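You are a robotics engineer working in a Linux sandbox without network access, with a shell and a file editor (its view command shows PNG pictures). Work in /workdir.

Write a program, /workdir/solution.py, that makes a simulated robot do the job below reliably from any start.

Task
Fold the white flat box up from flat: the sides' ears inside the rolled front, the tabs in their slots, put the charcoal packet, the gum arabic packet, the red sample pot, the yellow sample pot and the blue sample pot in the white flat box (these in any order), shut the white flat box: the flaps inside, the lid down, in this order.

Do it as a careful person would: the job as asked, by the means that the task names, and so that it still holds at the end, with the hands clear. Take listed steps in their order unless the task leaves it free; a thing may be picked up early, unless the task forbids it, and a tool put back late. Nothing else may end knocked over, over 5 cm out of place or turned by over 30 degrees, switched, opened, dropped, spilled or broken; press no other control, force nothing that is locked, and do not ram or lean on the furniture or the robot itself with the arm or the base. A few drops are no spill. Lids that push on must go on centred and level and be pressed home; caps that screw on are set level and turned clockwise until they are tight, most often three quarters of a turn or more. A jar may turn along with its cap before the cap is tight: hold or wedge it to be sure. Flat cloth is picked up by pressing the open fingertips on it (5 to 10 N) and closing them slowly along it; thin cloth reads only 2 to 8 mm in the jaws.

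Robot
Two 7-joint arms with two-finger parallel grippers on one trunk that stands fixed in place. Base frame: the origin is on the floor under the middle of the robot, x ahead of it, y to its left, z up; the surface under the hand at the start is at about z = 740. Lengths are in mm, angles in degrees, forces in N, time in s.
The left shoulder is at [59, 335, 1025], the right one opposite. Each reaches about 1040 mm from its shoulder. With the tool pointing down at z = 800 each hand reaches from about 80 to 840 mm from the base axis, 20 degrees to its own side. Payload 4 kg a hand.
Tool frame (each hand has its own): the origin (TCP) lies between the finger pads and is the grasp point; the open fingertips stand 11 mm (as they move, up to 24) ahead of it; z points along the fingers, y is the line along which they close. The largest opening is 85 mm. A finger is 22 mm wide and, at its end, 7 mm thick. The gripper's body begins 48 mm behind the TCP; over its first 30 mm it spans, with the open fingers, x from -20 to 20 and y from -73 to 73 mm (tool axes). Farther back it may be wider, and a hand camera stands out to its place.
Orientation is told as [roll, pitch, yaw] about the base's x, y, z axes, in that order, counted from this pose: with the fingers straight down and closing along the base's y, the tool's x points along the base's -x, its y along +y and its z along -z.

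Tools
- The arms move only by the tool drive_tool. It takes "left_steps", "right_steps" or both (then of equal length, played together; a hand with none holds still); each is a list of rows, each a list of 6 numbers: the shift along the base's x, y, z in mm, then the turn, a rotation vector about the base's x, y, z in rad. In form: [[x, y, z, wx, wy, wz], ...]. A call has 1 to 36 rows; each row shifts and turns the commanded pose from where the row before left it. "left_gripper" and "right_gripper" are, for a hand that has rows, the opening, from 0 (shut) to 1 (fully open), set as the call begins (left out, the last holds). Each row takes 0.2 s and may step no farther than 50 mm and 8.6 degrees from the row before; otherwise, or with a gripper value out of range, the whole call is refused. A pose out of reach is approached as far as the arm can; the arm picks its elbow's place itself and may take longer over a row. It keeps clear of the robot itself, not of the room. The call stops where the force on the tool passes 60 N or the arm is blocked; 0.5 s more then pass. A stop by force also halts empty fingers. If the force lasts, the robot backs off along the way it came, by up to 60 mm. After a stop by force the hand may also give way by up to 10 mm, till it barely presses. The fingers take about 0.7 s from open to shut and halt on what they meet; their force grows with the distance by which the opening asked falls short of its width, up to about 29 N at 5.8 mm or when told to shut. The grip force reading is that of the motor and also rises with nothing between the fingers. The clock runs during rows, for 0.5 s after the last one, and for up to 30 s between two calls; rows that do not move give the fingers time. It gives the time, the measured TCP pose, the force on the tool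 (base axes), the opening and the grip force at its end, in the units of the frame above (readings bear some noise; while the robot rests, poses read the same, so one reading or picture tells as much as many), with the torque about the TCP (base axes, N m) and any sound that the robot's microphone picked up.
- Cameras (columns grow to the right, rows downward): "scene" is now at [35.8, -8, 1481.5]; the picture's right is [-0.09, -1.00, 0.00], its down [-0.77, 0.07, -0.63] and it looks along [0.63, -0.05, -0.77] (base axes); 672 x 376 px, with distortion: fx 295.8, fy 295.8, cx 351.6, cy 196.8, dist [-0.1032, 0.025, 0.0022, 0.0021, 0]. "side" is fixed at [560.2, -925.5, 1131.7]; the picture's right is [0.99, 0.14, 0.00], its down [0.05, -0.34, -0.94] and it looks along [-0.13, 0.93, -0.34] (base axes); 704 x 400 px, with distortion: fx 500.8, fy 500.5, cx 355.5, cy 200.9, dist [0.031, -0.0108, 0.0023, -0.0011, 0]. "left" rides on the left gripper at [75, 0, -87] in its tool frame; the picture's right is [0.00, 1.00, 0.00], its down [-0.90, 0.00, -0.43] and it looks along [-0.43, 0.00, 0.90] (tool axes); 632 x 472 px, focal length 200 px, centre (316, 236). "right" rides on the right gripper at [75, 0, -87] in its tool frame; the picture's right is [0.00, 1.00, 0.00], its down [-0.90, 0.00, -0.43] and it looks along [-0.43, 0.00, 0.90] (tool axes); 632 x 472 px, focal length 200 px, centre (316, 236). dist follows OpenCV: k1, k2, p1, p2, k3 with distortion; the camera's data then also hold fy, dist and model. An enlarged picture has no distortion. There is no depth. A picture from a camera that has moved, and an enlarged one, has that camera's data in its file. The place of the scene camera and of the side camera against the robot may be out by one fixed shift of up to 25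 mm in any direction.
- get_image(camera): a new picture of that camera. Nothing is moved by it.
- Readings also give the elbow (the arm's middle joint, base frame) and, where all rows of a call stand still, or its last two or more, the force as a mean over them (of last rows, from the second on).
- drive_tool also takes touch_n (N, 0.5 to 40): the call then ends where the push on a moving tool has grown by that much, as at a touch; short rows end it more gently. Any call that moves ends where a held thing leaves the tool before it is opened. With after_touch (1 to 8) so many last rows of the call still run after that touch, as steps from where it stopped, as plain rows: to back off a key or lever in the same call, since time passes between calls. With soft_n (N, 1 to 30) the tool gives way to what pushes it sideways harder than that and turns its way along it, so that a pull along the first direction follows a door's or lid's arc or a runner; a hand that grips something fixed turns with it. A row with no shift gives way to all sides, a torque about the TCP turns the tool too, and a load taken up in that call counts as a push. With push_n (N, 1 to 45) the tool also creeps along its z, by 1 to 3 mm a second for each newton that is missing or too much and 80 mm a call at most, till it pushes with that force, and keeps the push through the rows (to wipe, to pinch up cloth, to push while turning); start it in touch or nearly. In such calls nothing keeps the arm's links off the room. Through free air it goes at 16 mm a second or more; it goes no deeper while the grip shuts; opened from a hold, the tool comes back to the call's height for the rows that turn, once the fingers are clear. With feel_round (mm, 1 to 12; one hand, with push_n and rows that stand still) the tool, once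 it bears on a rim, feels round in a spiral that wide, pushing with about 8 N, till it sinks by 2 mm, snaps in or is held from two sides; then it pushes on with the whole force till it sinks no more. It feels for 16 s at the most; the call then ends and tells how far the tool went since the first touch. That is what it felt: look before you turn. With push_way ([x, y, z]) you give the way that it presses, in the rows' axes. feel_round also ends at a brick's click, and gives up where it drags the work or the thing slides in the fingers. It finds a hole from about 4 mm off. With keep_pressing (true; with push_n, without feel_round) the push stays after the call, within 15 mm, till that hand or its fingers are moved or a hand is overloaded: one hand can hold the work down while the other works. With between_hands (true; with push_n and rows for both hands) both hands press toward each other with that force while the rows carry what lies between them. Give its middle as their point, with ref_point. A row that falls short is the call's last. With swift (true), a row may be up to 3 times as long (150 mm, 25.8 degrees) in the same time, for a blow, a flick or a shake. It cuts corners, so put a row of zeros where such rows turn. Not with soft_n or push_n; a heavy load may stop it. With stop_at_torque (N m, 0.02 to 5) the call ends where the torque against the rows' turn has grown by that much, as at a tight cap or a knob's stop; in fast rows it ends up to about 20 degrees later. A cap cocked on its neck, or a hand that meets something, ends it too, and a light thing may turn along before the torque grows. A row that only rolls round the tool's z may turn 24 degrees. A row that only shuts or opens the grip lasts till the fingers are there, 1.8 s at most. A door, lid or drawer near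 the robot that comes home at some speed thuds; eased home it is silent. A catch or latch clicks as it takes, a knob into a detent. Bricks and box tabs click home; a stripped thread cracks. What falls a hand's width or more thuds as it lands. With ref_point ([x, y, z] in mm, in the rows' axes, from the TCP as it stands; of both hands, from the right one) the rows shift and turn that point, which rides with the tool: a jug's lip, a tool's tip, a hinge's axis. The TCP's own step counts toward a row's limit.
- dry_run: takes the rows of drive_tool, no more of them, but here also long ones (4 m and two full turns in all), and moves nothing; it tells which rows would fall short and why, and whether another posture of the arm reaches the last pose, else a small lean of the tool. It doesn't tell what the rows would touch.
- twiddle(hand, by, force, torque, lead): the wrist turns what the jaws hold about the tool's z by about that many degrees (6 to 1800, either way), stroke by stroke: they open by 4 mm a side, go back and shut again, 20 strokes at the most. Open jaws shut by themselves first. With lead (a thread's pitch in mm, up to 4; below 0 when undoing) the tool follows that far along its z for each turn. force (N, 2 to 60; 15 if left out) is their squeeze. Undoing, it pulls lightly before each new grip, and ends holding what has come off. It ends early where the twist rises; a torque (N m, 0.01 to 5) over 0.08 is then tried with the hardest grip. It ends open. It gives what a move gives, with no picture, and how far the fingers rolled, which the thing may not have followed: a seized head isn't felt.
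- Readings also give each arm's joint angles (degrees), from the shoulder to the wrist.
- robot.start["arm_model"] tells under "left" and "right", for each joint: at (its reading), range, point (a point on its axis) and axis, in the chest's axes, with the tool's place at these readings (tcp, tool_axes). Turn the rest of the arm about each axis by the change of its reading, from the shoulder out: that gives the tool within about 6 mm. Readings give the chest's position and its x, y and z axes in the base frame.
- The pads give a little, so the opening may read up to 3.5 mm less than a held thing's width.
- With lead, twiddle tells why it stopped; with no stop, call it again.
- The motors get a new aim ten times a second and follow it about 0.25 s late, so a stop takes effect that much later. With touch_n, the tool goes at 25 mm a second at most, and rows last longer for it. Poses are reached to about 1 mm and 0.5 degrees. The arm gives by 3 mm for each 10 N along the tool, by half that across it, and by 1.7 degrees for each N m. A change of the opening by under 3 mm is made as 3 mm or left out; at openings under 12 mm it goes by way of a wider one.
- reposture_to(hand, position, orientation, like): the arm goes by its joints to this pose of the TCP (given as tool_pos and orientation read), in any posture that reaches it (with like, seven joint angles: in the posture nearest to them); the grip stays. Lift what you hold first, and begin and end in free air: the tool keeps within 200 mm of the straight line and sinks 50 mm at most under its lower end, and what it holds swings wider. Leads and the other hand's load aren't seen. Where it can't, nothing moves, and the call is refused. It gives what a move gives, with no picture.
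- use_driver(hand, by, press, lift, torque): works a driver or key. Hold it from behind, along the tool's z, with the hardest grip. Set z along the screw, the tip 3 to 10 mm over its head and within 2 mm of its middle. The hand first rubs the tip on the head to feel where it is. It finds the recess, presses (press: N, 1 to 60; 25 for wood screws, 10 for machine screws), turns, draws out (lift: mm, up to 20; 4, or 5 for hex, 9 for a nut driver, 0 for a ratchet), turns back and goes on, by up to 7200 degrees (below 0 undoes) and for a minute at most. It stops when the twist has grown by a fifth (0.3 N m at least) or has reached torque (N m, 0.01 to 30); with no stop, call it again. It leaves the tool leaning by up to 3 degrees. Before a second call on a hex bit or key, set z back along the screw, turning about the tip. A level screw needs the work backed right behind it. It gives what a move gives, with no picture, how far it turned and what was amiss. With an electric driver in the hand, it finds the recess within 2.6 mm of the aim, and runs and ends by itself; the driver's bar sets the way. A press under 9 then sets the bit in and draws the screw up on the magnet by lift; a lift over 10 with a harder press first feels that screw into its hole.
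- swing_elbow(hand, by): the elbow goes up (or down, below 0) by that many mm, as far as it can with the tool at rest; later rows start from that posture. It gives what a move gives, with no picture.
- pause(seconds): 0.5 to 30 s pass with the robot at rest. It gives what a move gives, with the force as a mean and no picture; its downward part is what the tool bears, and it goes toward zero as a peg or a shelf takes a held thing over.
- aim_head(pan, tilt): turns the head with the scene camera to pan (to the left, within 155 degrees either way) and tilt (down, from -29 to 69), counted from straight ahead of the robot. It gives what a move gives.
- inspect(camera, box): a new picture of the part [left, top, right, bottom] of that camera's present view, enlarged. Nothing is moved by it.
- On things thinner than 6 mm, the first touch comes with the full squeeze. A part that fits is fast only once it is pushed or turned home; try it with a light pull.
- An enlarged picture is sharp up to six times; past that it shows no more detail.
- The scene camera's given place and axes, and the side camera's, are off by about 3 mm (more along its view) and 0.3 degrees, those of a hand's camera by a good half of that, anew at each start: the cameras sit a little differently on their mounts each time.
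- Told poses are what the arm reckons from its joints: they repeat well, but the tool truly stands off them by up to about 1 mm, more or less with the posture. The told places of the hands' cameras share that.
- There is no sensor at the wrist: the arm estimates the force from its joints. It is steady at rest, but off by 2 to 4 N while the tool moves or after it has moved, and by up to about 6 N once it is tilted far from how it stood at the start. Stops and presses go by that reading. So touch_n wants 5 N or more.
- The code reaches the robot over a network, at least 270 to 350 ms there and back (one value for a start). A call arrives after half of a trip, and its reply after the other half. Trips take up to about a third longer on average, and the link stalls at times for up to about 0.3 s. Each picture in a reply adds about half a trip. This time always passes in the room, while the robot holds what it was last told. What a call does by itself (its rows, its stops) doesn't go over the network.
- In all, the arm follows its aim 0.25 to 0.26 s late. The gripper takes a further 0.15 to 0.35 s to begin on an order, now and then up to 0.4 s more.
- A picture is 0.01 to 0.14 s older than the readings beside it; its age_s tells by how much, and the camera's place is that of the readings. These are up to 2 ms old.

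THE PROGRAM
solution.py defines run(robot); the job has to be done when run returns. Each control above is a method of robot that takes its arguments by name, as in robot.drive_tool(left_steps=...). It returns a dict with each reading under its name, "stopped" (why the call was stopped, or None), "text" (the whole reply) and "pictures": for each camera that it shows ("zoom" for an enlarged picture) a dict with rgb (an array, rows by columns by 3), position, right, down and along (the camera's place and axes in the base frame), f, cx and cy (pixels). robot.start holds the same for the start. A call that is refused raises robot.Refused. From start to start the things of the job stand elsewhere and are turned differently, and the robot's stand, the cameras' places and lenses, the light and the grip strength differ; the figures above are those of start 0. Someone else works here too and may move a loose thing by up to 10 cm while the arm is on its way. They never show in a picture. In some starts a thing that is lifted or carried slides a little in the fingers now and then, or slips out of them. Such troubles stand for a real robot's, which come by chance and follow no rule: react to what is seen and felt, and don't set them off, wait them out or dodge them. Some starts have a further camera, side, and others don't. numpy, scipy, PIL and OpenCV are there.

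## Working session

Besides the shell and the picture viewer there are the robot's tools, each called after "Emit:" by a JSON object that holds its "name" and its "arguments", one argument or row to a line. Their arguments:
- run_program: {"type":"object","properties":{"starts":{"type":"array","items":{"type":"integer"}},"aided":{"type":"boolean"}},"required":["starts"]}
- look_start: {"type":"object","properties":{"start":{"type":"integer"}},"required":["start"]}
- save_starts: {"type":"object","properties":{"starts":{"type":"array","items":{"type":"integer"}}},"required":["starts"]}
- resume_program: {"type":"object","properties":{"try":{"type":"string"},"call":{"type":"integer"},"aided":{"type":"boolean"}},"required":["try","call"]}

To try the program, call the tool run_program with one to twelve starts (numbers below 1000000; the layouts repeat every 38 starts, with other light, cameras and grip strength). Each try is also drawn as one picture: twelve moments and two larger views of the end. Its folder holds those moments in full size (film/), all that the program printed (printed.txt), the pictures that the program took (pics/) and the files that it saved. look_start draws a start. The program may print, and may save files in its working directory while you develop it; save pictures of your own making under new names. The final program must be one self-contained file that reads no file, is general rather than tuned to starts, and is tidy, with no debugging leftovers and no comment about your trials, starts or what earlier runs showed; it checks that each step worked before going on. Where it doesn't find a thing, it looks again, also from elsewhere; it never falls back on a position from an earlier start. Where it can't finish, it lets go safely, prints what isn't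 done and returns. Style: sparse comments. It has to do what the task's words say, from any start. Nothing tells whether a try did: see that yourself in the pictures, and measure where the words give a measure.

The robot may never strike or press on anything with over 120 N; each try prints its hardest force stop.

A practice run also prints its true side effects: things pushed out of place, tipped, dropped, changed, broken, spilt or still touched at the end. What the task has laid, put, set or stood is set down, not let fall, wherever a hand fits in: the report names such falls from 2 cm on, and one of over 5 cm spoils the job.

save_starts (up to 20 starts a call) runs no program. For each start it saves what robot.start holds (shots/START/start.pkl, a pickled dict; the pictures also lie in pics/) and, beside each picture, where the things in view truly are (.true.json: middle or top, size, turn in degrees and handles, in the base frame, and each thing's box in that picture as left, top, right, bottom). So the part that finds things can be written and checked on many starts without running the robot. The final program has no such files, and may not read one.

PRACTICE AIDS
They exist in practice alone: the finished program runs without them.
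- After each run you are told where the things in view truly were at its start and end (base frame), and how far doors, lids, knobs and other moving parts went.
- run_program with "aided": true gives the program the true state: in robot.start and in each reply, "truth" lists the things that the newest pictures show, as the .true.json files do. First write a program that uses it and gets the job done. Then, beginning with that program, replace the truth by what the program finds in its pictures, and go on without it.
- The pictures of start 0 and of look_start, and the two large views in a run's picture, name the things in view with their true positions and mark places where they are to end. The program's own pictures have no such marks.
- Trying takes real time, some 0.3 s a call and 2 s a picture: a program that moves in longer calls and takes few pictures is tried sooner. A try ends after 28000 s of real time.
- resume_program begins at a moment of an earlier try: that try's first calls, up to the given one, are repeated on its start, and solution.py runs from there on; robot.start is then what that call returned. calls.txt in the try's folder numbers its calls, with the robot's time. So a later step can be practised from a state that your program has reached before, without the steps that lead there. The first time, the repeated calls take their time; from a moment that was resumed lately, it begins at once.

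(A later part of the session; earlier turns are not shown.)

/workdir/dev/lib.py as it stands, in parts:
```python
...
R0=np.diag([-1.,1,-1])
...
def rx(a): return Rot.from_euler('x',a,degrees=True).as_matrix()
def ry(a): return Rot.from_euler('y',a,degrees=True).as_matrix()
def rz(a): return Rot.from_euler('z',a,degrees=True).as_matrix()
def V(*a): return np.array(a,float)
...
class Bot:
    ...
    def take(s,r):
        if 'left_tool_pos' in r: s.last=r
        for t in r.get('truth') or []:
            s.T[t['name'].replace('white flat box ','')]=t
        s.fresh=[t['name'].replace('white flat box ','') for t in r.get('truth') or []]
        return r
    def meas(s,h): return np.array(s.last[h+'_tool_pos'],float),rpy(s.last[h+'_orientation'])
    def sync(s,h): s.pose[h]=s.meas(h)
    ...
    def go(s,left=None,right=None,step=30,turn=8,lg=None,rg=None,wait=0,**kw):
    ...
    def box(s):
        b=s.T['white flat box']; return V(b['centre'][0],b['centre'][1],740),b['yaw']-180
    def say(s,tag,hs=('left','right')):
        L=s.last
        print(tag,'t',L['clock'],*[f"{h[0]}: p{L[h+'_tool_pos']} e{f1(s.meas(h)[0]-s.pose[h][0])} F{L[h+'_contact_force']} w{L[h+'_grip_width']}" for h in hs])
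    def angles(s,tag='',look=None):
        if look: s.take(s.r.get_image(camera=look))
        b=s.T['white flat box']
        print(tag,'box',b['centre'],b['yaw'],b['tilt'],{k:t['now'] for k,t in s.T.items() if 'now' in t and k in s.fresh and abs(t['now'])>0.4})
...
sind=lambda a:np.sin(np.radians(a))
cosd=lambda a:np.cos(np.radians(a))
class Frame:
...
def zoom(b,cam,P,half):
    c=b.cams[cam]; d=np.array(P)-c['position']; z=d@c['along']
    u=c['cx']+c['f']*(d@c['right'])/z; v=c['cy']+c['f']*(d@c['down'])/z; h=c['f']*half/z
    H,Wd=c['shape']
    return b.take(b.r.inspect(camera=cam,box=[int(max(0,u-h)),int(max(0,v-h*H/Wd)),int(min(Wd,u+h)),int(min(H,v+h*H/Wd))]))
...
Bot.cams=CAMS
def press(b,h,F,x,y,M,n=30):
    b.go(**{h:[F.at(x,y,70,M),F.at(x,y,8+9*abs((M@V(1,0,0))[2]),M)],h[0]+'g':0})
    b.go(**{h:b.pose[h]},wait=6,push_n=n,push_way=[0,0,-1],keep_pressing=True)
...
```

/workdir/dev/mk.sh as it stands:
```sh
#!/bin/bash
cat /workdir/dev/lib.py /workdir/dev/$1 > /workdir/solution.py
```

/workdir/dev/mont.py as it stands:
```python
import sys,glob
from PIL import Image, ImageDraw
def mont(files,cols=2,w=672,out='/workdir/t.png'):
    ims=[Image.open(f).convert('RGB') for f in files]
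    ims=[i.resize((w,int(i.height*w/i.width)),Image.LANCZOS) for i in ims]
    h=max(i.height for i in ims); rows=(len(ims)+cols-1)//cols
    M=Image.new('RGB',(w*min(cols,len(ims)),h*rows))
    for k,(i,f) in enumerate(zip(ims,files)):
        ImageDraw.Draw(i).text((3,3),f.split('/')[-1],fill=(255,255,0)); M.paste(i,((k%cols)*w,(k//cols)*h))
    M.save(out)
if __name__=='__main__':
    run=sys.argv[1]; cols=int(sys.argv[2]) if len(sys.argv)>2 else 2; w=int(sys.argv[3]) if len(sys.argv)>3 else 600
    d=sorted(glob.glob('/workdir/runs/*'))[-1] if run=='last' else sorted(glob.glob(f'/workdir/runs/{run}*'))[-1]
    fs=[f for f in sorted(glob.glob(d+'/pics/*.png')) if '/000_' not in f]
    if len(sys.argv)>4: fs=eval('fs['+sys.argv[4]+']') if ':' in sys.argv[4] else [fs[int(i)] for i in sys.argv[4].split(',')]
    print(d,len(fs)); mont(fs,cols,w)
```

View /workdir/t.png

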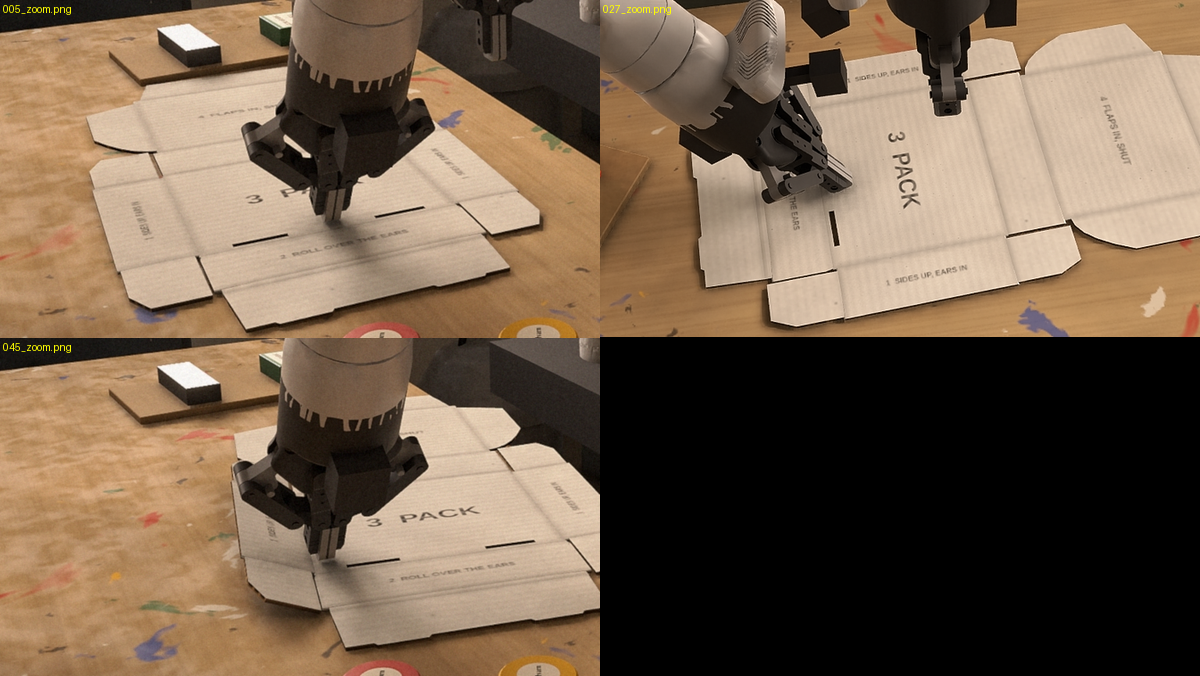

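```bash
cd /workdir; cat > dev/e8.py <<'E'
import time
def run(robot):
    t0=time.time()
    b=Bot(robot)
    F=Frame(*b.box())
    HL=rx(-30)@rz(90)
    b.go(left=F.at(25,30,80,HL),right=F.at(-200,-15,80,rz(-90)),lg=0,rg=1)
    b.go(left=F.at(25,30,12,HL),right=F.at(-200,-15,25,rz(-90)))
    b.go(left=F.at(18,30,-8,HL),step=5)
    b.go(left=b.pose['left'],wait=4,push_n=36,push_way=[0,0,-1],keep_pressing=True); b.say('hold')
    b.go(right=F.at(-200,-15,0,rz(-90),ahead=6),touch_n=6,step=2); b.say('touch open',['right'])
    AH=b.last['right_tool_pos'][2]-740
    b.go(right=F.at(-200,-15,25,rz(-90)))
    zoom(b,'scene',F.p(0,0,30),260)
    L=51.3
    for face,lean,n in (('in',5,8),('in',12,8),('in',20,8),('in',5,5),('y',0,12),('x',0,12)):
        F=Frame(*b.box())
        M=ry(-lean)@(rz(-90) if face!='x' else np.eye(3))
        off,ah={'in':((0,-42.6),AH),'y':((0,5.5),23.8),'x':((-11,0),23.8)}[face]
        at=lambda r,z:F.at(-89-r,0,4*sind(lean)+z,M,off=off,ahead=ah)
        b.go(right=[at(62,25),at(62,15),at(55,0)],rg=1 if face=='in' else 0)
        way=F.B[:,0].tolist()
        b.go(right=at(L-3,0),step=2,wait=3,push_n=n,push_way=way); b.say('edge',['right']); z1=b.last['right_tool_pos'][2]
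        for k in range(3):
            p,R=b.pose['right']
            b.go(right=(p+V(0,0,2.8),R),step=1.5,push_n=n,push_way=way)
            a=b.T['right side']['now']; dz=b.last['right_tool_pos'][2]-z1
            print('==',(face,lean,n),'finger rose %.1f edge %.1f'%(dz,51*sind(a)),b.last['right_contact_force'],b.last['right_tool_pos'],b.T['white flat box']['centre'])
            if dz-51*sind(a)>3: break
        b.go(right=at(62,25))
    print(time.time()-t0)
E
dev/mk.sh e8.py
```

```text
(no output)
```

Emit:
{"name": "run_program", "arguments": {
  "starts": [2],
  "aided": true
}}

```text
start 2: the program ran to its end; ended at 68 s after 40 calls; force stops 0; side effects: set box is still touched; picture: runs/011_start2/film.png
truly, at the start (base frame, mm): white flat box middle [531.0, -18.0, 741.0], turned 177.0 degrees; charcoal packet middle [529.0, -405.0, 757.0], turned -85.0 degrees; white flat box inside top [530.0, -19.0, 743.0], turned 177.0 degrees; gum arabic packet middle [424.0, -414.0, 758.0], turned -85.0 degrees; sample pot middle [581.0, 272.0, 763.0], turned -117.0 degrees; sample pot middle [509.0, 308.0, 763.0], turned -117.0 degrees; sample pot middle [438.0, 344.0, 763.0], turned -117.0 degrees; white flat box inner wall middle [538.0, 142.0, 741.0], turned to -0.0 degrees (shut 90.0, open 0.0); white flat box wall top middle [536.0, 113.0, 741.0], turned to -0.0 degrees (shut 90.0, open 0.0); jar board middle [509.0, 308.0, 744.0], turned -117.0 degrees; white flat box front wall middle [535.0, 84.0, 741.0], turned to -0.0 degrees (shut 90.0, open 0.0); white flat box right front ear middle [421.0, 90.0, 741.0], turned to -0.0 degrees (shut 90.0, open 0.0); white flat box right back ear middle [412.0, -114.0, 741.0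], turned to 0.0 degrees (shut 90.0, open 0.0); white flat box right lid wing middle [418.0, -215.0, 741.0], turned to 0.0 degrees (shut 90.0, open 0.0); white flat box back wall middle [526.0, -120.0, 741.0], turned to -0.0 degrees (shut 90.0, open 0.0); white flat box left front ear middle [649.0, 80.0, 741.0], turned to -0.0 degrees (shut 90.0, open 0.0)
truly, at the end (base frame, mm): white flat box middle [532.0, -18.0, 741.0], turned 178.0 degrees; charcoal packet middle [529.0, -405.0, 757.0], turned -85.0 degrees; white flat box inside top [532.0, -20.0, 743.0], turned 178.0 degrees; gum arabic packet middle [424.0, -414.0, 758.0], turned -85.0 degrees; sample pot middle [581.0, 272.0, 763.0], turned -117.0 degrees; sample pot middle [509.0, 308.0, 763.0], turned -117.0 degrees; sample pot middle [438.0, 344.0, 763.0], turned -117.0 degrees; white flat box right side middle [418.0, -14.0, 741.0], turned to 0.0 degrees (shut 90.0, open 0.0); white flat box front wall middle [536.0, 84.0, 742.0], turned to 0.0 degrees (shut 90.0, open 0.0); white flat box wall top middle [538.0, 113.0, 742.0], turned to -0.0 degrees (shut 90.0, open 0.0); white flat box left side middle [647.0, -23.0, 741.0], turned to 0.1 degrees (shut 90.0, open 0.0); white flat box left front ear middle [651.0, 79.0, 742.0], turned to 0.0 degrees (shut 90.0, open 0.0); white flat box right front ear middle [422.0, 89.0, 742.0], turned to 0.1 degrees (shut 90.0, open 0.0); white flat box right back ear middle [413.0, -115.0, 742.0], turned to 0.1 degrees (shut 90.0, open 0.0); white flat box inner wall middle [539.0, 141.0, 742.0], turned to -0.0 degrees (shut 90.0, open 0.0); white flat box back wall middle [528.0, -121.0, 741.0], turned to 0.0 degrees (shut 90.0, open 0.0)
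truly, parts that move: white flat box inner wall turns from 90 (shut) to 0 (open) degrees: -0 at the start, -0 to -0 on the way, -0 at the end; white flat box wall top turns from 90 (shut) to 0 (open) degrees: -0 at the start, -0 to -0 on the way, -0 at the end; white flat box front wall turns from 90 (shut) to 0 (open) degrees: -0 at the start, -0 to -0 on the way, 0 at the end; white flat box right front ear turns from 90 (shut) to 0 (open) degrees: -0 at the start, -0 to 0.1 on the way, 0.1 at the end; white flat box right back ear turns from 90 (shut) to 0 (open) degrees: 0 at the start, 0 to 0.1 on the way, 0.1 at the end; white flat box right lid wing turns from 90 (shut) to 0 (open) degrees: 0 at the start, 0 to 0 on the way, 0 at the end; white flat box back wall turns from 90 (shut) to 0 (open) degrees: -0 at the start, -0 to -0 on the way, 0 at the end; white flat box left front ear turns from 90 (shut) to 0 (open) degrees: -0 at the start, -0 to -0 on the way, 0 at the end
hold t 8.3 l: p[556.3, 23.3, 768.3] e[0.0, 0.0, 0.0] F[-2.9, 1.6, 36.0] w0.0 r: p[329.2, -22.9, 789.6] e[-1.3, -0.4, 0.8] F[1.3, -1.2, -0.7] w85.2
touch open t 13.6 r: p[331.1, -22.2, 750.1] e[0.6, 0.3, 4.1] F[1.1, -0.8, 4.5] w85.5
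edge t 19.9 r: p[448.5, -13.5, 757.4] e[0.0, 0.0, 0.0] F[-1.4, 0.9, 3.3] w85.2
== ('in', 5, 8) finger rose 0.5 edge 0.0 [-0.7, -0.8, -0.1] [453.6, -14.1, 757.9] [531.0, -18.0, 741.0]
== ('in', 5, 8) finger rose 4.2 edge 0.0 [-0.4, -0.9, -0.8] [459.8, -14.4, 761.6] [531.0, -18.0, 741.0]
edge t 28.1 r: p[431.7, -11.7, 760.3] e[0.0, 0.0, 0.0] F[-8.8, 0.7, 4.7] w85.5
== ('in', 12, 8) finger rose 0.1 edge 0.0 [-8.3, 1.2, 0.8] [431.6, -11.8, 760.4] [531.0, -18.0, 741.0]
== ('in', 12, 8) finger rose 2.2 edge 2.2 [-7.8, 1.3, -1.9] [431.9, -11.4, 762.5] [531.0, -18.0, 741.0]
== ('in', 12, 8) finger rose 4.8 edge 4.8 [-6.7, 1.1, -2.8] [432.1, -11.6, 765.1] [531.0, -18.0, 741.0]
edge t 36.7 r: p[447.2, -14.0, 769.3] e[0.0, 0.0, 0.0] F[-1.2, -1.1, 2.0] w85.2
== ('in', 20, 8) finger rose 0.7 edge 0.0 [0.2, 0.5, -1.2] [453.0, -14.9, 770.0] [531.0, -18.0, 741.0]
== ('in', 20, 8) finger rose 3.9 edge 0.0 [1.1, 0.7, -2.0] [459.5, -15.4, 773.2] [531.0, -18.0, 741.0]
edge t 44.5 r: p[433.5, -12.8, 754.7] e[0.0, 0.0, 0.0] F[-5.2, -0.9, 2.7] w85.2
== ('in', 5, 5) finger rose 1.1 edge 0.9 [-4.0, -0.3, -1.6] [433.4, -12.7, 755.8] [531.0, -18.0, 741.0]
== ('in', 5, 5) finger rose 3.3 edge 2.9 [-4.0, -0.1, -3.0] [433.5, -12.9, 758.0] [531.0, -18.0, 741.0]
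== ('in', 5, 5) finger rose 5.6 edge 5.2 [-3.5, 0.3, -3.6] [433.9, -12.7, 760.3] [531.0, -18.0, 741.0]
edge t 53.5 r: p[417.1, -12.6, 767.3] e[0.0, 0.0, 0.0] F[-0.7, 1.1, 0.8] w0.0
== ('y', 0, 12) finger rose 0.9 edge 0.0 [-0.1, 0.7, 0.3] [425.8, -13.1, 768.2] [531.0, -18.0, 741.0]
== ('y', 0, 12) finger rose 3.6 edge 0.0 [0.2, 0.4, -2.0] [436.0, -13.3, 770.9] [531.0, -18.0, 741.0]
edge t 63.5 r: p[381.5, -10.4, 764.5] e[0.0, 0.0, 0.0] F[-12.1, -0.1, 2.4] w0.0
== ('x', 0, 12) finger rose 0.8 edge 0.9 [-11.0, 0.5, -1.0] [381.7, -10.4, 765.3] [532.0, -18.0, 741.0]
== ('x', 0, 12) finger rose 3.4 edge 3.6 [-10.0, -0.1, -1.4] [381.7, -10.6, 767.9] [532.0, -18.0, 741.0]
== ('x', 0, 12) finger rose 6.1 edge 6.0 [-11.7, -0.1, -2.3] [382.3, -10.6, 770.6] [532.0, -18.0, 741.0]
134.01024341583252
```

```bash
cd /workdir; head -12 $(ls -d runs/* | tail -1)/printed.txt | cut -c1-200
```

```text
hold t 8.3 l: p[556.3, 23.3, 768.3] e[0.0, 0.0, 0.0] F[-2.9, 1.6, 36.0] w0.0 r: p[329.2, -22.9, 789.6] e[-1.3, -0.4, 0.8] F[1.3, -1.2, -0.7] w85.2
touch open t 13.6 r: p[331.1, -22.2, 750.1] e[0.6, 0.3, 4.1] F[1.1, -0.8, 4.5] w85.5
edge t 19.9 r: p[448.5, -13.5, 757.4] e[0.0, 0.0, 0.0] F[-1.4, 0.9, 3.3] w85.2
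== ('in', 5, 8) finger rose 0.5 edge 0.0 [-0.7, -0.8, -0.1] [453.6, -14.1, 757.9] [531.0, -18.0, 741.0]
== ('in', 5, 8) finger rose 4.2 edge 0.0 [-0.4, -0.9, -0.8] [459.8, -14.4, 761.6] [531.0, -18.0, 741.0]
edge t 28.1 r: p[431.7, -11.7, 760.3] e[0.0, 0.0, 0.0] F[-8.8, 0.7, 4.7] w85.5
== ('in', 12, 8) finger rose 0.1 edge 0.0 [-8.3, 1.2, 0.8] [431.6, -11.8, 760.4] [531.0, -18.0, 741.0]
== ('in', 12, 8) finger rose 2.2 edge 2.2 [-7.8, 1.3, -1.9] [431.9, -11.4, 762.5] [531.0, -18.0, 741.0]
== ('in', 12, 8) finger rose 4.8 edge 4.8 [-6.7, 1.1, -2.8] [432.1, -11.6, 765.1] [531.0, -18.0, 741.0]
edge t 36.7 r: p[447.2, -14.0, 769.3] e[0.0, 0.0, 0.0] F[-1.2, -1.1, 2.0] w85.2
== ('in', 20, 8) finger rose 0.7 edge 0.0 [0.2, 0.5, -1.2] [453.0, -14.9, 770.0] [531.0, -18.0, 741.0]
== ('in', 20, 8) finger rose 3.9 edge 0.0 [1.1, 0.7, -2.0] [459.5, -15.4, 773.2] [531.0, -18.0, 741.0]
```

```bash
cd /workdir; cat > dev/e9.py <<'E'
import time
def run(robot):
    t0=time.time()
    b=Bot(robot)
    F=Frame(*b.box())
    HL=rx(-30)@rz(90)
    b.go(left=F.at(0,45,80,HL),right=F.at(-160,-25,80),lg=0,rg=0)
    b.go(left=F.at(0,45,12,HL),right=F.at(-160,-25,25))
    b.go(left=F.at(-7,45,-8,HL),step=5)
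    b.go(left=b.pose['left'],wait=4,push_n=36,push_way=[0,0,-1],keep_pressing=True); b.say('hold')
    L=51.3
    zoom(b,'side',F.p(0,0,30),220)
    b.T.setdefault('left side',{'now':0})
    for sx,lean,n,name in ((-1,0,10,'right side'),(1,20,12,'left side')):
        F=Frame(*b.box())
        M=ry(-sx*lean)
        at=lambda r,z:F.at(sx*(89+r),-25,z,M,off=(sx*11,0))
        b.go(right=[at(62,90),at(60,10)]); b.say('over',['right']); b.sync('right')
        b.go(right=at(56,-1.5),step=5); b.say('down',['right'])
        way=(-sx*F.B[:,0]).tolist()
        b.go(right=at(L-5,-1.5),step=3,wait=3,push_n=n,push_way=way); b.say('edge',['right']); z1=b.last['right_tool_pos'][2]
        h=0
        for dz in (7,4,4,5,6,8,8):
            p,R=b.pose['right']
            dx=np.sqrt(L*L-max(0,h-3)**2)-np.sqrt(L*L-(h+dz-3)**2); h+=dz
            b.go(right=(p+F.B@V(-sx*dx,0,dz),R),step=2,push_n=n,push_way=way)
            a=b.T[name]['now']; dz=b.last['right_tool_pos'][2]-z1
            print('==',name,'cmd',h,'finger rose %.1f edge %.1f a %.1f'%(dz,51*sind(a),a),b.last['right_contact_force'],b.last['right_tool_pos'],b.T['white flat box']['centre'])
            if dz-51*sind(a)>4: break
        zoom(b,'side',F.p(sx*120,0,30),100)
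        b.go(right=[at(55,60),at(55,90)]); b.angles('released'); b.say('free',['right']); b.sync('right')
        if sx<0:
            b.go(right=F.at(0,-60,100))
    print(time.time()-t0)
E
dev/mk.sh e9.py
```

```text
(no output)
```

Emit:
{"name": "run_program", "arguments": {
  "starts": [2],
  "aided": true
}}

```text
start 2: the program ran to its end; ended at 40 s after 23 calls; force stops 0; side effects: set box is still touched; picture: runs/012_start2/film.png
truly, at the start (base frame, mm): white flat box middle [531.0, -18.0, 741.0], turned 177.0 degrees; charcoal packet middle [529.0, -405.0, 757.0], turned -85.0 degrees; white flat box inside top [530.0, -19.0, 743.0], turned 177.0 degrees; gum arabic packet middle [424.0, -414.0, 758.0], turned -85.0 degrees; sample pot middle [581.0, 272.0, 763.0], turned -117.0 degrees; sample pot middle [509.0, 308.0, 763.0], turned -117.0 degrees; sample pot middle [438.0, 344.0, 763.0], turned -117.0 degrees; white flat box inner wall middle [538.0, 142.0, 741.0], turned to -0.0 degrees (shut 90.0, open 0.0); white flat box wall top middle [536.0, 113.0, 741.0], turned to -0.0 degrees (shut 90.0, open 0.0); jar board middle [509.0, 308.0, 744.0], turned -117.0 degrees; white flat box front wall middle [535.0, 84.0, 741.0], turned to -0.0 degrees (shut 90.0, open 0.0); white flat box right front ear middle [421.0, 90.0, 741.0], turned to -0.0 degrees (shut 90.0, open 0.0); white flat box right back ear middle [412.0, -114.0, 741.0], turned to 0.0 degrees (shut 90.0, open 0.0); white flat box right lid wing middle [418.0, -215.0, 741.0], turned to 0.0 degrees (shut 90.0, open 0.0); white flat box back wall middle [526.0, -120.0, 741.0], turned to -0.0 degrees (shut 90.0, open 0.0); white flat box left front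 ear middle [649.0, 80.0, 741.0], turned to -0.0 degrees (shut 90.0, open 0.0)
truly, at the end (base frame, mm): white flat box middle [530.0, -19.0, 741.0], turned 177.0 degrees; charcoal packet middle [529.0, -405.0, 757.0], turned -85.0 degrees; white flat box inside top [530.0, -21.0, 743.0], turned 177.0 degrees; gum arabic packet middle [424.0, -414.0, 758.0], turned -85.0 degrees; sample pot middle [581.0, 272.0, 763.0], turned -117.0 degrees; sample pot middle [509.0, 308.0, 763.0], turned -117.0 degrees; sample pot middle [438.0, 344.0, 763.0], turned -117.0 degrees; white flat box front wall middle [535.0, 83.0, 741.0], turned to 0.0 degrees (shut 90.0, open 0.0); white flat box wall top middle [537.0, 112.0, 742.0], turned to -0.0 degrees (shut 90.0, open 0.0); white flat box inner wall middle [538.0, 140.0, 742.0], turned to -0.0 degrees (shut 90.0, open 0.0); white flat box left side middle [645.0, -25.0, 741.0], turned to 0.0 degrees (shut 90.0, open 0.0); white flat box right front ear middle [421.0, 89.0, 742.0], turned to 0.0 degrees (shut 90.0, open 0.0); white flat box left front ear middle [650.0, 77.0, 742.0], turned to 0.0 degrees (shut 90.0, open 0.0); white flat box right side middle [416.0, -14.0, 741.0], turned to 0.0 degrees (shut 90.0, open 0.0); white flat box left back ear middle [639.0, -127.0, 742.0], turned to 0.0 degrees (shut 90.0, open 0.0); white flat box back wall middle [525.0, -121.0, 741.0], turned to 0.0 degrees (shut 90.0, open 0.0)
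truly, parts that move: white flat box inner wall turns from 90 (shut) to 0 (open) degrees: -0 at the start, -0 to -0 on the way, -0 at the end; white flat box wall top turns from 90 (shut) to 0 (open) degrees: -0 at the start, -0 to -0 on the way, -0 at the end; white flat box front wall turns from 90 (shut) to 0 (open) degrees: -0 at the start, -0 to -0 on the way, 0 at the end; white flat box right front ear turns from 90 (shut) to 0 (open) degrees: -0 at the start, -0 to -0 on the way, 0 at the end; white flat box right back ear turns from 90 (shut) to 0 (open) degrees: 0 at the start, 0 to 0 on the way, 0 at the end; white flat box right lid wing turns from 90 (shut) to 0 (open) degrees: 0 at the start, 0 to 0 on the way, 0 at the end; white flat box back wall turns from 90 (shut) to 0 (open) degrees: -0 at the start, -0 to -0 on the way, 0 at the end; white flat box left front ear turns from 90 (shut) to 0 (open) degrees: -0 at the start, -0 to -0 on the way, 0 at the end
hold t 8.3 l: p[532.6, 39.3, 768.0] e[0.0, 0.0, 0.0] F[-2.3, 3.2, 36.2] w0.0 r: p[369.5, -34.6, 789.2] e[-0.4, -0.0, 0.4] F[1.3, -1.1, -0.8] w0.0
over t 11.6 r: p[370.7, -35.0, 773.6] e[0.8, -0.4, -0.2] F[-0.5, -0.5, -0.2] w0.0
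down t 13.1 r: p[373.6, -34.5, 764.0] e[-0.3, 0.3, 1.7] F[-0.2, 0.4, 2.4] w0.0
edge t 15.3 r: p[379.6, -34.2, 764.0] e[0.0, 0.0, 0.0] F[-10.9, -2.3, 7.9] w0.0
== right side cmd 7 finger rose 3.8 edge 3.6 a 4.0 [-7.7, 0.9, -0.8] [380.6, -34.9, 767.8] [532.0, -18.0, 741.0]
== right side cmd 11 finger rose 7.3 edge 6.9 a 7.8 [-9.5, -1.9, -1.5] [381.5, -35.7, 771.3] [532.0, -18.0, 741.0]
== right side cmd 15 finger rose 10.9 edge 10.5 a 11.9 [-8.5, -0.3, -2.6] [382.6, -36.0, 774.9] [532.0, -19.0, 741.0]
== right side cmd 20 finger rose 18.8 edge 0.0 a 0.0 [-0.7, 0.3, -0.9] [393.9, -35.4, 782.8] [533.0, -19.0, 741.0]
released box [533.0, -19.0, 741.0] 178.0 0 {}
free t 23.4 r: p[374.2, -34.9, 853.8] e[-0.7, -0.0, 0.0] F[-0.3, -0.6, -1.2] w0.0
over t 28.3 r: p[683.0, -48.7, 776.6] e[-0.2, 0.6, 0.5] F[0.2, -0.5, -0.5] w0.0
down t 29.7 r: p[679.7, -49.3, 766.7] e[0.5, -0.2, 2.1] F[-0.1, -0.3, 3.1] w0.0
edge t 32.0 r: p[671.4, -52.0, 767.4] e[0.0, 0.0, 0.0] F[11.7, -1.2, -1.4] w0.0
== left side cmd 7 finger rose 5.8 edge 5.9 a 6.6 [12.5, -2.1, -3.7] [670.7, -52.2, 773.2] [530.0, -19.0, 741.0]
== left side cmd 11 finger rose 8.5 edge 8.3 a 9.4 [11.1, -1.2, -4.2] [670.0, -52.3, 775.9] [530.0, -19.0, 741.0]
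== left side cmd 15 finger rose 11.7 edge 0.0 a 0.0 [0.8, -0.8, -1.1] [660.0, -49.1, 779.1] [530.0, -19.0, 741.0]
released box [530.0, -19.0, 741.0] 177.0 0 {}
free t 39.4 r: p[677.1, -48.4, 855.3] e[-1.1, 0.7, -0.8] F[1.2, 0.4, -1.6] w0.0
105.68652749061584
```

```bash
cd /workdir; head -13 $(ls -d runs/* | tail -1)/printed.txt | cut -c1-200; python3 dev/mont.py last 3 450
```

```text
hold t 8.3 l: p[532.6, 39.3, 768.0] e[0.0, 0.0, 0.0] F[-2.3, 3.2, 36.2] w0.0 r: p[369.5, -34.6, 789.2] e[-0.4, -0.0, 0.4] F[1.3, -1.1, -0.8] w0.0
over t 11.6 r: p[370.7, -35.0, 773.6] e[0.8, -0.4, -0.2] F[-0.5, -0.5, -0.2] w0.0
down t 13.1 r: p[373.6, -34.5, 764.0] e[-0.3, 0.3, 1.7] F[-0.2, 0.4, 2.4] w0.0
edge t 15.3 r: p[379.6, -34.2, 764.0] e[0.0, 0.0, 0.0] F[-10.9, -2.3, 7.9] w0.0
== right side cmd 7 finger rose 3.8 edge 3.6 a 4.0 [-7.7, 0.9, -0.8] [380.6, -34.9, 767.8] [532.0, -18.0, 741.0]
== right side cmd 11 finger rose 7.3 edge 6.9 a 7.8 [-9.5, -1.9, -1.5] [381.5, -35.7, 771.3] [532.0, -18.0, 741.0]
== right side cmd 15 finger rose 10.9 edge 10.5 a 11.9 [-8.5, -0.3, -2.6] [382.6, -36.0, 774.9] [532.0, -19.0, 741.0]
== right side cmd 20 finger rose 18.8 edge 0.0 a 0.0 [-0.7, 0.3, -0.9] [393.9, -35.4, 782.8] [533.0, -19.0, 741.0]
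released box [533.0, -19.0, 741.0] 178.0 0 {}
free t 23.4 r: p[374.2, -34.9, 853.8] e[-0.7, -0.0, 0.0] F[-0.3, -0.6, -1.2] w0.0
over t 28.3 r: p[683.0, -48.7, 776.6] e[-0.2, 0.6, 0.5] F[0.2, -0.5, -0.5] w0.0
down t 29.7 r: p[679.7, -49.3, 766.7] e[0.5, -0.2, 2.1] F[-0.1, -0.3, 3.1] w0.0
edge t 32.0 r: p[671.4, -52.0, 767.4] e[0.0, 0.0, 0.0] F[11.7, -1.2, -1.4] w0.0
/workdir/runs/012_start2 3
```

View /workdir/t.png

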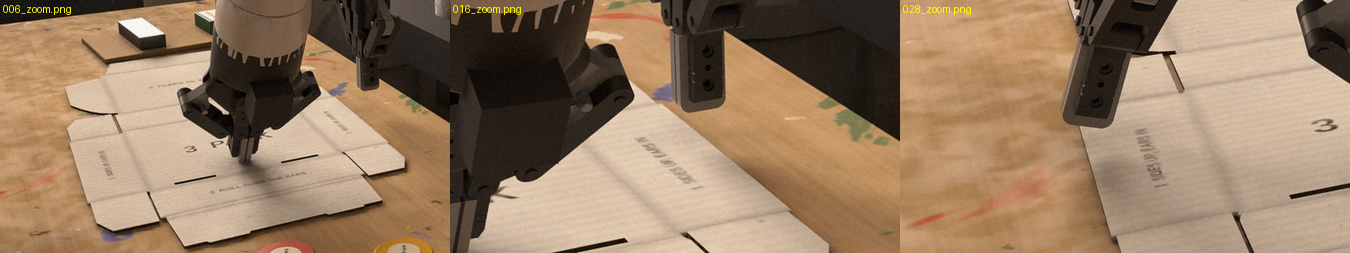

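```bash
cd /workdir; cat > dev/e10.py <<'E'
import time
def run(robot):
    t0=time.time()
    b=Bot(robot)
    F=Frame(*b.box())
    HL=rx(-30)@rz(90)
    b.go(left=F.at(0,45,80,HL),right=F.at(-110,-15,80,rz(-90)),lg=0,rg=1)
    b.go(left=F.at(0,45,12,HL),right=F.at(-110,-15,25,rz(-90)))
    b.go(left=F.at(-7,45,-8,HL),step=5)
    b.go(left=b.pose['left'],wait=4,push_n=36,push_way=[0,0,-1],keep_pressing=True); b.say('hold')
    L=51.3
    zoom(b,'side',F.p(0,0,30),220)
    b.T.setdefault('left side',{'now':0})
    for sx,lean,n,name in ((-1,6,10,'right side'),(1,6,14,'left side')):
        F=Frame(*b.box())
        M=ry(sx*lean)@rz(-90)
        at=lambda r,z:F.at(sx*(89+r),-15,z,M,off=(0,sx*42.6),ahead=10.3)
        b.go(right=[at(62,90),at(60,10)]); b.say('over',['right']); b.sync('right')
        b.go(right=at(56,-1.5),step=5); b.say('down',['right'])
        way=(-sx*F.B[:,0]).tolist()
        b.go(right=at(L-5,-1.5),step=3,wait=3,push_n=n,push_way=way); b.say('edge',['right']); z1=b.last['right_tool_pos'][2]
        h=0
        for dz in (11,4,5,6,8,8):
            p,R=b.pose['right']
            dx=np.sqrt(L*L-max(0,h-3)**2)-np.sqrt(L*L-(h+dz-3)**2); h+=dz
            b.go(right=(p+F.B@V(-sx*dx,0,dz),R),step=2,push_n=n,push_way=way)
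            a=b.T[name]['now']; dz=b.last['right_tool_pos'][2]-z1
            print('==',name,'cmd',h,'finger rose %.1f edge %.1f a %.1f'%(dz,51*sind(a),a),b.last['right_contact_force'],b.last['right_tool_pos'],b.T['white flat box']['centre'])
            if dz-51*sind(a)>4: break
        zoom(b,'side',F.p(sx*120,0,30),100)
        b.go(right=[at(55,60),at(55,90)]); b.angles('released'); b.say('free',['right']); b.sync('right')
        if sx<0:
            b.go(right=F.at(0,-60,100,rz(-90)))
    print(time.time()-t0)
E
dev/mk.sh e10.py
```

```text
(no output)
```

Emit:
{"name": "run_program", "arguments": {
  "starts": [2],
  "aided": true
}}

```text
start 2: the program ran to its end; ended at 49 s after 28 calls; force stops 0; side effects: set box is still touched; picture: runs/013_start2/film.png
truly, at the start (base frame, mm): white flat box middle [531.0, -18.0, 741.0], turned 177.0 degrees; charcoal packet middle [529.0, -405.0, 757.0], turned -85.0 degrees; white flat box inside top [530.0, -19.0, 743.0], turned 177.0 degrees; gum arabic packet middle [424.0, -414.0, 758.0], turned -85.0 degrees; sample pot middle [581.0, 272.0, 763.0], turned -117.0 degrees; sample pot middle [509.0, 308.0, 763.0], turned -117.0 degrees; sample pot middle [438.0, 344.0, 763.0], turned -117.0 degrees; white flat box inner wall middle [538.0, 142.0, 741.0], turned to -0.0 degrees (shut 90.0, open 0.0); white flat box wall top middle [536.0, 113.0, 741.0], turned to -0.0 degrees (shut 90.0, open 0.0); jar board middle [509.0, 308.0, 744.0], turned -117.0 degrees; white flat box front wall middle [535.0, 84.0, 741.0], turned to -0.0 degrees (shut 90.0, open 0.0); white flat box right front ear middle [421.0, 90.0, 741.0], turned to -0.0 degrees (shut 90.0, open 0.0); white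 flat box right back ear middle [412.0, -114.0, 741.0], turned to 0.0 degrees (shut 90.0, open 0.0); white flat box right lid wing middle [418.0, -215.0, 741.0], turned to 0.0 degrees (shut 90.0, open 0.0); white flat box back wall middle [526.0, -120.0, 741.0], turned to -0.0 degrees (shut 90.0, open 0.0); white flat box left front ear middle [649.0, 80.0, 741.0], turned to -0.0 degrees (shut 90.0, open 0.0)
truly, at the end (base frame, mm): white flat box middle [530.0, -19.0, 741.0], turned 177.0 degrees; charcoal packet middle [529.0, -405.0, 757.0], turned -85.0 degrees; white flat box inside top [530.0, -21.0, 743.0], turned 177.0 degrees; gum arabic packet middle [424.0, -414.0, 758.0], turned -85.0 degrees; sample pot middle [581.0, 272.0, 763.0], turned -117.0 degrees; sample pot middle [509.0, 308.0, 763.0], turned -117.0 degrees; sample pot middle [438.0, 344.0, 763.0], turned -117.0 degrees; white flat box front wall middle [535.0, 83.0, 742.0], turned to 0.1 degrees (shut 90.0, open 0.0); white flat box wall top middle [537.0, 112.0, 742.0], turned to -0.0 degrees (shut 90.0, open 0.0); white flat box left side middle [641.0, -25.0, 754.0], turned to 30.0 degrees (shut 90.0, open 0.0); white flat box inner wall middle [538.0, 140.0, 742.0], turned to -0.0 degrees (shut 90.0, open 0.0); white flat box left front ear middle [646.0, 77.0, 754.0], turned to 0.0 degrees (shut 90.0, open 0.0); white flat box right front ear middle [423.0, 89.0, 751.0], turned to 0.1 degrees (shut 90.0, open 0.0); white flat box left back ear middle [635.0, -127.0, 754.0], turned to 0.0 degrees (shut 90.0, open 0.0); white flat box right side middle [417.0, -13.0, 751.0], turned to 21.7 degrees (shut 90.0, open 0.0); white flat box back wall middle [524.0, -121.0, 741.0], turned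 to 0.0 degrees (shut 90.0, open 0.0)
truly, parts that move: white flat box inner wall turns from 90 (shut) to 0 (open) degrees: -0 at the start, -0 to -0 on the way, -0 at the end; white flat box wall top turns from 90 (shut) to 0 (open) degrees: -0 at the start, -0 to -0 on the way, -0 at the end; white flat box front wall turns from 90 (shut) to 0 (open) degrees: -0 at the start, -0 to 0.1 on the way, 0.1 at the end; white flat box right front ear turns from 90 (shut) to 0 (open) degrees: -0 at the start, -0 to 0.1 on the way, 0.1 at the end; white flat box right back ear turns from 90 (shut) to 0 (open) degrees: 0 at the start, 0 to 0 on the way, 0 at the end; white flat box right lid wing turns from 90 (shut) to 0 (open) degrees: 0 at the start, 0 to 0 on the way, 0 at the end; white flat box back wall turns from 90 (shut) to 0 (open) degrees: -0 at the start, -0 to -0 on the way, 0 at the end; white flat box left front ear turns from 90 (shut) to 0 (open) degrees: -0 at the start, -0 to -0 on the way, 0 at the end
hold t 8.3 l: p[532.0, 39.0, 768.3] e[0.0, 0.0, 0.0] F[-2.8, 2.8, 36.7] w0.0 r: p[420.0, -27.9, 789.1] e[-0.4, -0.7, 0.3] F[0.4, -0.3, 0.1] w85.2
over t 10.7 r: p[421.9, -27.1, 764.7] e[-0.8, 0.2, 0.0] F[1.4, 0.4, -0.6] w85.2
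down t 12.1 r: p[427.0, -28.2, 755.6] e[0.4, -0.6, 2.4] F[-0.2, -1.5, 4.3] w85.2
edge t 14.4 r: p[432.6, -27.7, 754.9] e[0.0, 0.0, 0.0] F[-10.1, 0.0, 6.3] w85.5
== right side cmd 11 finger rose 7.1 edge 6.5 a 7.3 [-9.5, -0.2, -2.0] [434.3, -29.0, 762.0] [532.0, -18.0, 741.0]
== right side cmd 15 finger rose 10.3 edge 10.0 a 11.3 [-9.3, -1.4, -1.9] [435.5, -29.2, 765.2] [532.0, -19.0, 741.0]
== right side cmd 20 finger rose 15.6 edge 15.0 a 17.1 [-9.0, -0.3, -1.6] [436.8, -29.4, 770.5] [533.0, -19.0, 741.0]
== right side cmd 26 finger rose 22.4 edge 22.0 a 25.6 [-9.5, -1.1, -2.5] [439.7, -29.5, 777.3] [533.0, -19.0, 741.0]
== right side cmd 34 finger rose 30.6 edge 30.3 a 36.5 [-9.6, -2.6, 0.7] [444.9, -29.9, 785.5] [533.0, -19.0, 741.0]
== right side cmd 42 finger rose 39.6 edge 39.1 a 50.0 [-7.9, -2.1, 1.3] [453.5, -30.2, 794.5] [533.0, -19.0, 741.0]
released box [533.0, -19.0, 741.0] 178.0 0 {'right side': 21.7}
free t 28.0 r: p[432.8, -27.1, 844.5] e[5.2, 0.5, -0.2] F[0.6, 0.9, -1.2] w85.2
over t 32.2 r: p[640.4, -38.2, 765.0] e[0.3, -0.5, 0.3] F[0.8, 0.2, -2.5] w85.2
down t 33.8 r: p[637.5, -37.5, 756.0] e[1.4, 0.1, 2.8] F[2.0, -0.8, 2.4] w85.2
edge t 36.0 r: p[627.6, -39.6, 755.7] e[0.0, 0.0, 0.0] F[14.3, -0.4, -2.2] w85.5
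== left side cmd 11 finger rose 10.0 edge 10.2 a 11.5 [13.3, -1.4, -1.8] [626.2, -39.8, 765.7] [530.0, -19.0, 741.0]
== left side cmd 15 finger rose 13.6 edge 13.8 a 15.7 [13.7, -0.7, -2.3] [625.3, -39.9, 769.3] [530.0, -19.0, 741.0]
== left side cmd 20 finger rose 18.8 edge 19.1 a 22.0 [12.8, -1.2, -0.9] [623.2, -40.1, 774.5] [530.0, -19.0, 741.0]
== left side cmd 26 finger rose 25.8 edge 26.5 a 31.3 [11.1, -1.6, -0.4] [619.0, -39.8, 781.5] [530.0, -19.0, 741.0]
== left side cmd 34 finger rose 35.2 edge 35.9 a 44.7 [9.6, -2.7, 3.1] [611.9, -39.6, 790.9] [530.0, -19.0, 741.0]
== left side cmd 42 finger rose 45.0 edge 45.6 a 63.5 [8.2, -2.2, 6.3] [598.3, -38.7, 800.7] [530.0, -19.0, 741.0]
released box [530.0, -19.0, 741.0] 177.0 0 {'right side': 21.7, 'left side': 30.0}
free t 48.8 r: p[628.0, -34.7, 839.2] e[-7.1, 2.9, -5.5] F[0.3, -0.8, -0.8] w85.2
110.6204125881195
```

```bash
cd /workdir; head -8 $(ls -d runs/* | tail -1)/printed.txt | cut -c1-200
```

```text
hold t 8.3 l: p[532.0, 39.0, 768.3] e[0.0, 0.0, 0.0] F[-2.8, 2.8, 36.7] w0.0 r: p[420.0, -27.9, 789.1] e[-0.4, -0.7, 0.3] F[0.4, -0.3, 0.1] w85.2
over t 10.7 r: p[421.9, -27.1, 764.7] e[-0.8, 0.2, 0.0] F[1.4, 0.4, -0.6] w85.2
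down t 12.1 r: p[427.0, -28.2, 755.6] e[0.4, -0.6, 2.4] F[-0.2, -1.5, 4.3] w85.2
edge t 14.4 r: p[432.6, -27.7, 754.9] e[0.0, 0.0, 0.0] F[-10.1, 0.0, 6.3] w85.5
== right side cmd 11 finger rose 7.1 edge 6.5 a 7.3 [-9.5, -0.2, -2.0] [434.3, -29.0, 762.0] [532.0, -18.0, 741.0]
== right side cmd 15 finger rose 10.3 edge 10.0 a 11.3 [-9.3, -1.4, -1.9] [435.5, -29.2, 765.2] [532.0, -19.0, 741.0]
== right side cmd 20 finger rose 15.6 edge 15.0 a 17.1 [-9.0, -0.3, -1.6] [436.8, -29.4, 770.5] [533.0, -19.0, 741.0]
== right side cmd 26 finger rose 22.4 edge 22.0 a 25.6 [-9.5, -1.1, -2.5] [439.7, -29.5, 777.3] [533.0, -19.0, 741.0]
```

```bash
cd /workdir; python3 - <<'E'
s=open('dev/lib.py').read()
s=s[:s.index("def press(b,h")]
s+='''
UP=V(0,0,1)
def spin(b,h,deg):
    p,R=b.pose[h]; n=int(np.ceil(abs(deg)/22)); ax=-R[:,2]
    w=ax*np.radians(deg)/n
    b.take(b.r.drive_tool(**{h+'_steps':[[0,0,0,*w]]*n}))
    b.pose[h]=(p,Rot.from_rotvec(w*n).as_matrix()@R)
def hold(b,h,F,x,y,M,n=36,shift=(0,0)):
    z=3+10*abs((M@V(1,0,0))[2])
    b.go(**{h:[F.at(x,y,80,M),F.at(x,y,z+4,M)],h[0]+'g':0}); b.sync(h)
    out=(F.p(x,y,0)-V(59,335 if h=='left' else -335,740)); out/=np.linalg.norm(out)
    p,R=F.at(x+shift[0],y+shift[1],z-n*.42,M)
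    b.go(**{h:(p-out*n*.17,R)},step=6)
    b.go(**{h:b.pose[h]},wait=3,push_n=n,push_way=[0,0,-1],keep_pressing=True); b.say('hold',[h])
def unhold(b,h,up=90):
    p,R=b.pose[h]; b.go(**{h:[(p+UP*25,R),(p+UP*(up+15),R)]}); b.sync(h)
def lean(n,deg): return Rot.from_rotvec(np.cross(UP,n)*np.radians(deg)).as_matrix()
def lift(b,h,F,H,n,L,yaw,force=11,top=.78):
    H=V(*H,0); n=V(*n,0); M=lean(n,5.5)@rz(yaw)
    side=np.sign((M@R0)[:,1]@n)
    at=lambda r,z:F.at(*(H+n*r+UP*z),M,off=(0,side*42.6),ahead=10.3)
    b.go(**{h:[at(L+9,75),at(L+8,8)],h[0]+'g':1}); b.sync(h)
    way=(-F.B@n).tolist()
    b.go(**{h:at(L+5,-1.5)},step=5)
    b.go(**{h:at(L-5,-1.5)},step=3.5,wait=2,push_n=force,push_way=way); b.say('edge',[h])
    p,R=b.pose[h]; p0=p
    hs=[0,3,6,9,12,16,20,25,30,35,40,45,50,55,60]; hs=[k for k in hs if k<L*top]+[L*top]
    b.go(**{h:[(p+F.B@(-n*(L-np.sqrt(L*L-k*k))+UP*(k+2)),R) for k in hs]},push_n=force,push_way=way); b.say('lift',[h])
    d=F.B.T@(b.meas(h)[0]-p0); a=np.degrees(np.arctan2(d[2],L+d@n))
    b.angles('lifted %.0f'%a)
    p,R=b.pose[h]
    b.go(**{h:(p+F.B@(n*(-d@n+16)+UP*4),R)},step=15); b.sync(h)
    return at,0.56*(a-10.4)
def fold_over(b,h,F,H,n,L,yaw):
    at,rest=lift(b,h,F,H,n,L,yaw)
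    b.angles('rest %.0f'%rest)
    c=min(L*sind(rest)-3,L*.33); r=L-c
    way=[at(L+6,L*sind(rest)-c)]+[at(L*cosd(a)+1.4*sind(a)-1.5,1.4+L*sind(a)-c) for a in np.linspace(rest,90,6)]
    way+=[at(r*cosd(a)+1.4*sind(a)-1.5,1.4+r*sind(a)-1.4*cosd(a)) for a in (105,120,135,150,165)]
    b.go(**{h:way},step=14); b.say('fold',[h]); b.angles('fold')
    for z in (5,1):
        b.go(**{h:at(-r-1.5,z)},step=6,wait=1); b.say('press',[h]); b.angles('press')
    b.go(**{h:[at(r*cosd(a)+2,3+r*sind(a)) for a in (150,120,90)]+[at(14,r+5),at(14,L+25)]},step=20); b.angles('released')
def ear(b,h,F,sx,sy,M,z=8):
    A=(M@R0)[:2,:2]*V(11.5,15)
    def at(a,gap=0,z=z):
        d=V(-sx*sind(a),sy*cosd(a)); n=V(sx*cosd(a),sy*sind(a))
        q=V(sx*89,sy*73.2)+np.interp(a,[0,90,180],[48,40,32])*d+(np.abs(n@A).sum()+1.4+gap)*n
        return F.at(*q,z,M)
    b.go(**{h:[at(0,10,75),at(0,10)],h[0]+'g':0})
    b.go(**{h:[at(a) for a in range(0,166,15)]},step=20); b.say('ear',[h]); b.angles('ear')
    b.go(**{h:at(178,-4)},step=6,wait=1); b.say('ear',[h]); b.angles('ear pressed')
    b.go(**{h:[at(a,2) for a in (160,135,110,85)]+[at(85,5,75)]},step=25); b.angles('released')
'''
open('dev/lib.py','w').write(s)
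E
cat > dev/e11.py <<'E'
def run(robot):
    b=Bot(robot)
    F=Frame(*b.box())
    HL=rx(-30)@rz(90)
    b.go(left=F.at(0,48,120,HL),right=F.at(-110,-100,120,rz(-90)),lg=0,rg=1)
    spin(b,'right',-180)
    hold(b,'left',F,0,48,HL)
    zoom(b,'side',F.p(0,0,30),220)
    fold_over(b,'right',F,(-89,-30),(-1,0),51.3,90)
    F=Frame(*b.box())
    fold_over(b,'right',F,(89,-30),(1,0),51.3,90)
    F=Frame(*b.box())
    b.go(right=F.at(60,-150,100,rz(90)))
    zoom(b,'scene',F.p(0,0,30),260); b.angles()
    ear(b,'right',F,1,-1,rz(90))
    ear(b,'right',F,-1,-1,rz(90))
    b.go(right=F.at(0,-200,150,rz(90)))
    zoom(b,'scene',F.p(0,0,30),260); b.angles('end')
E
dev/mk.sh e11.py
```

```text
(no output)
```

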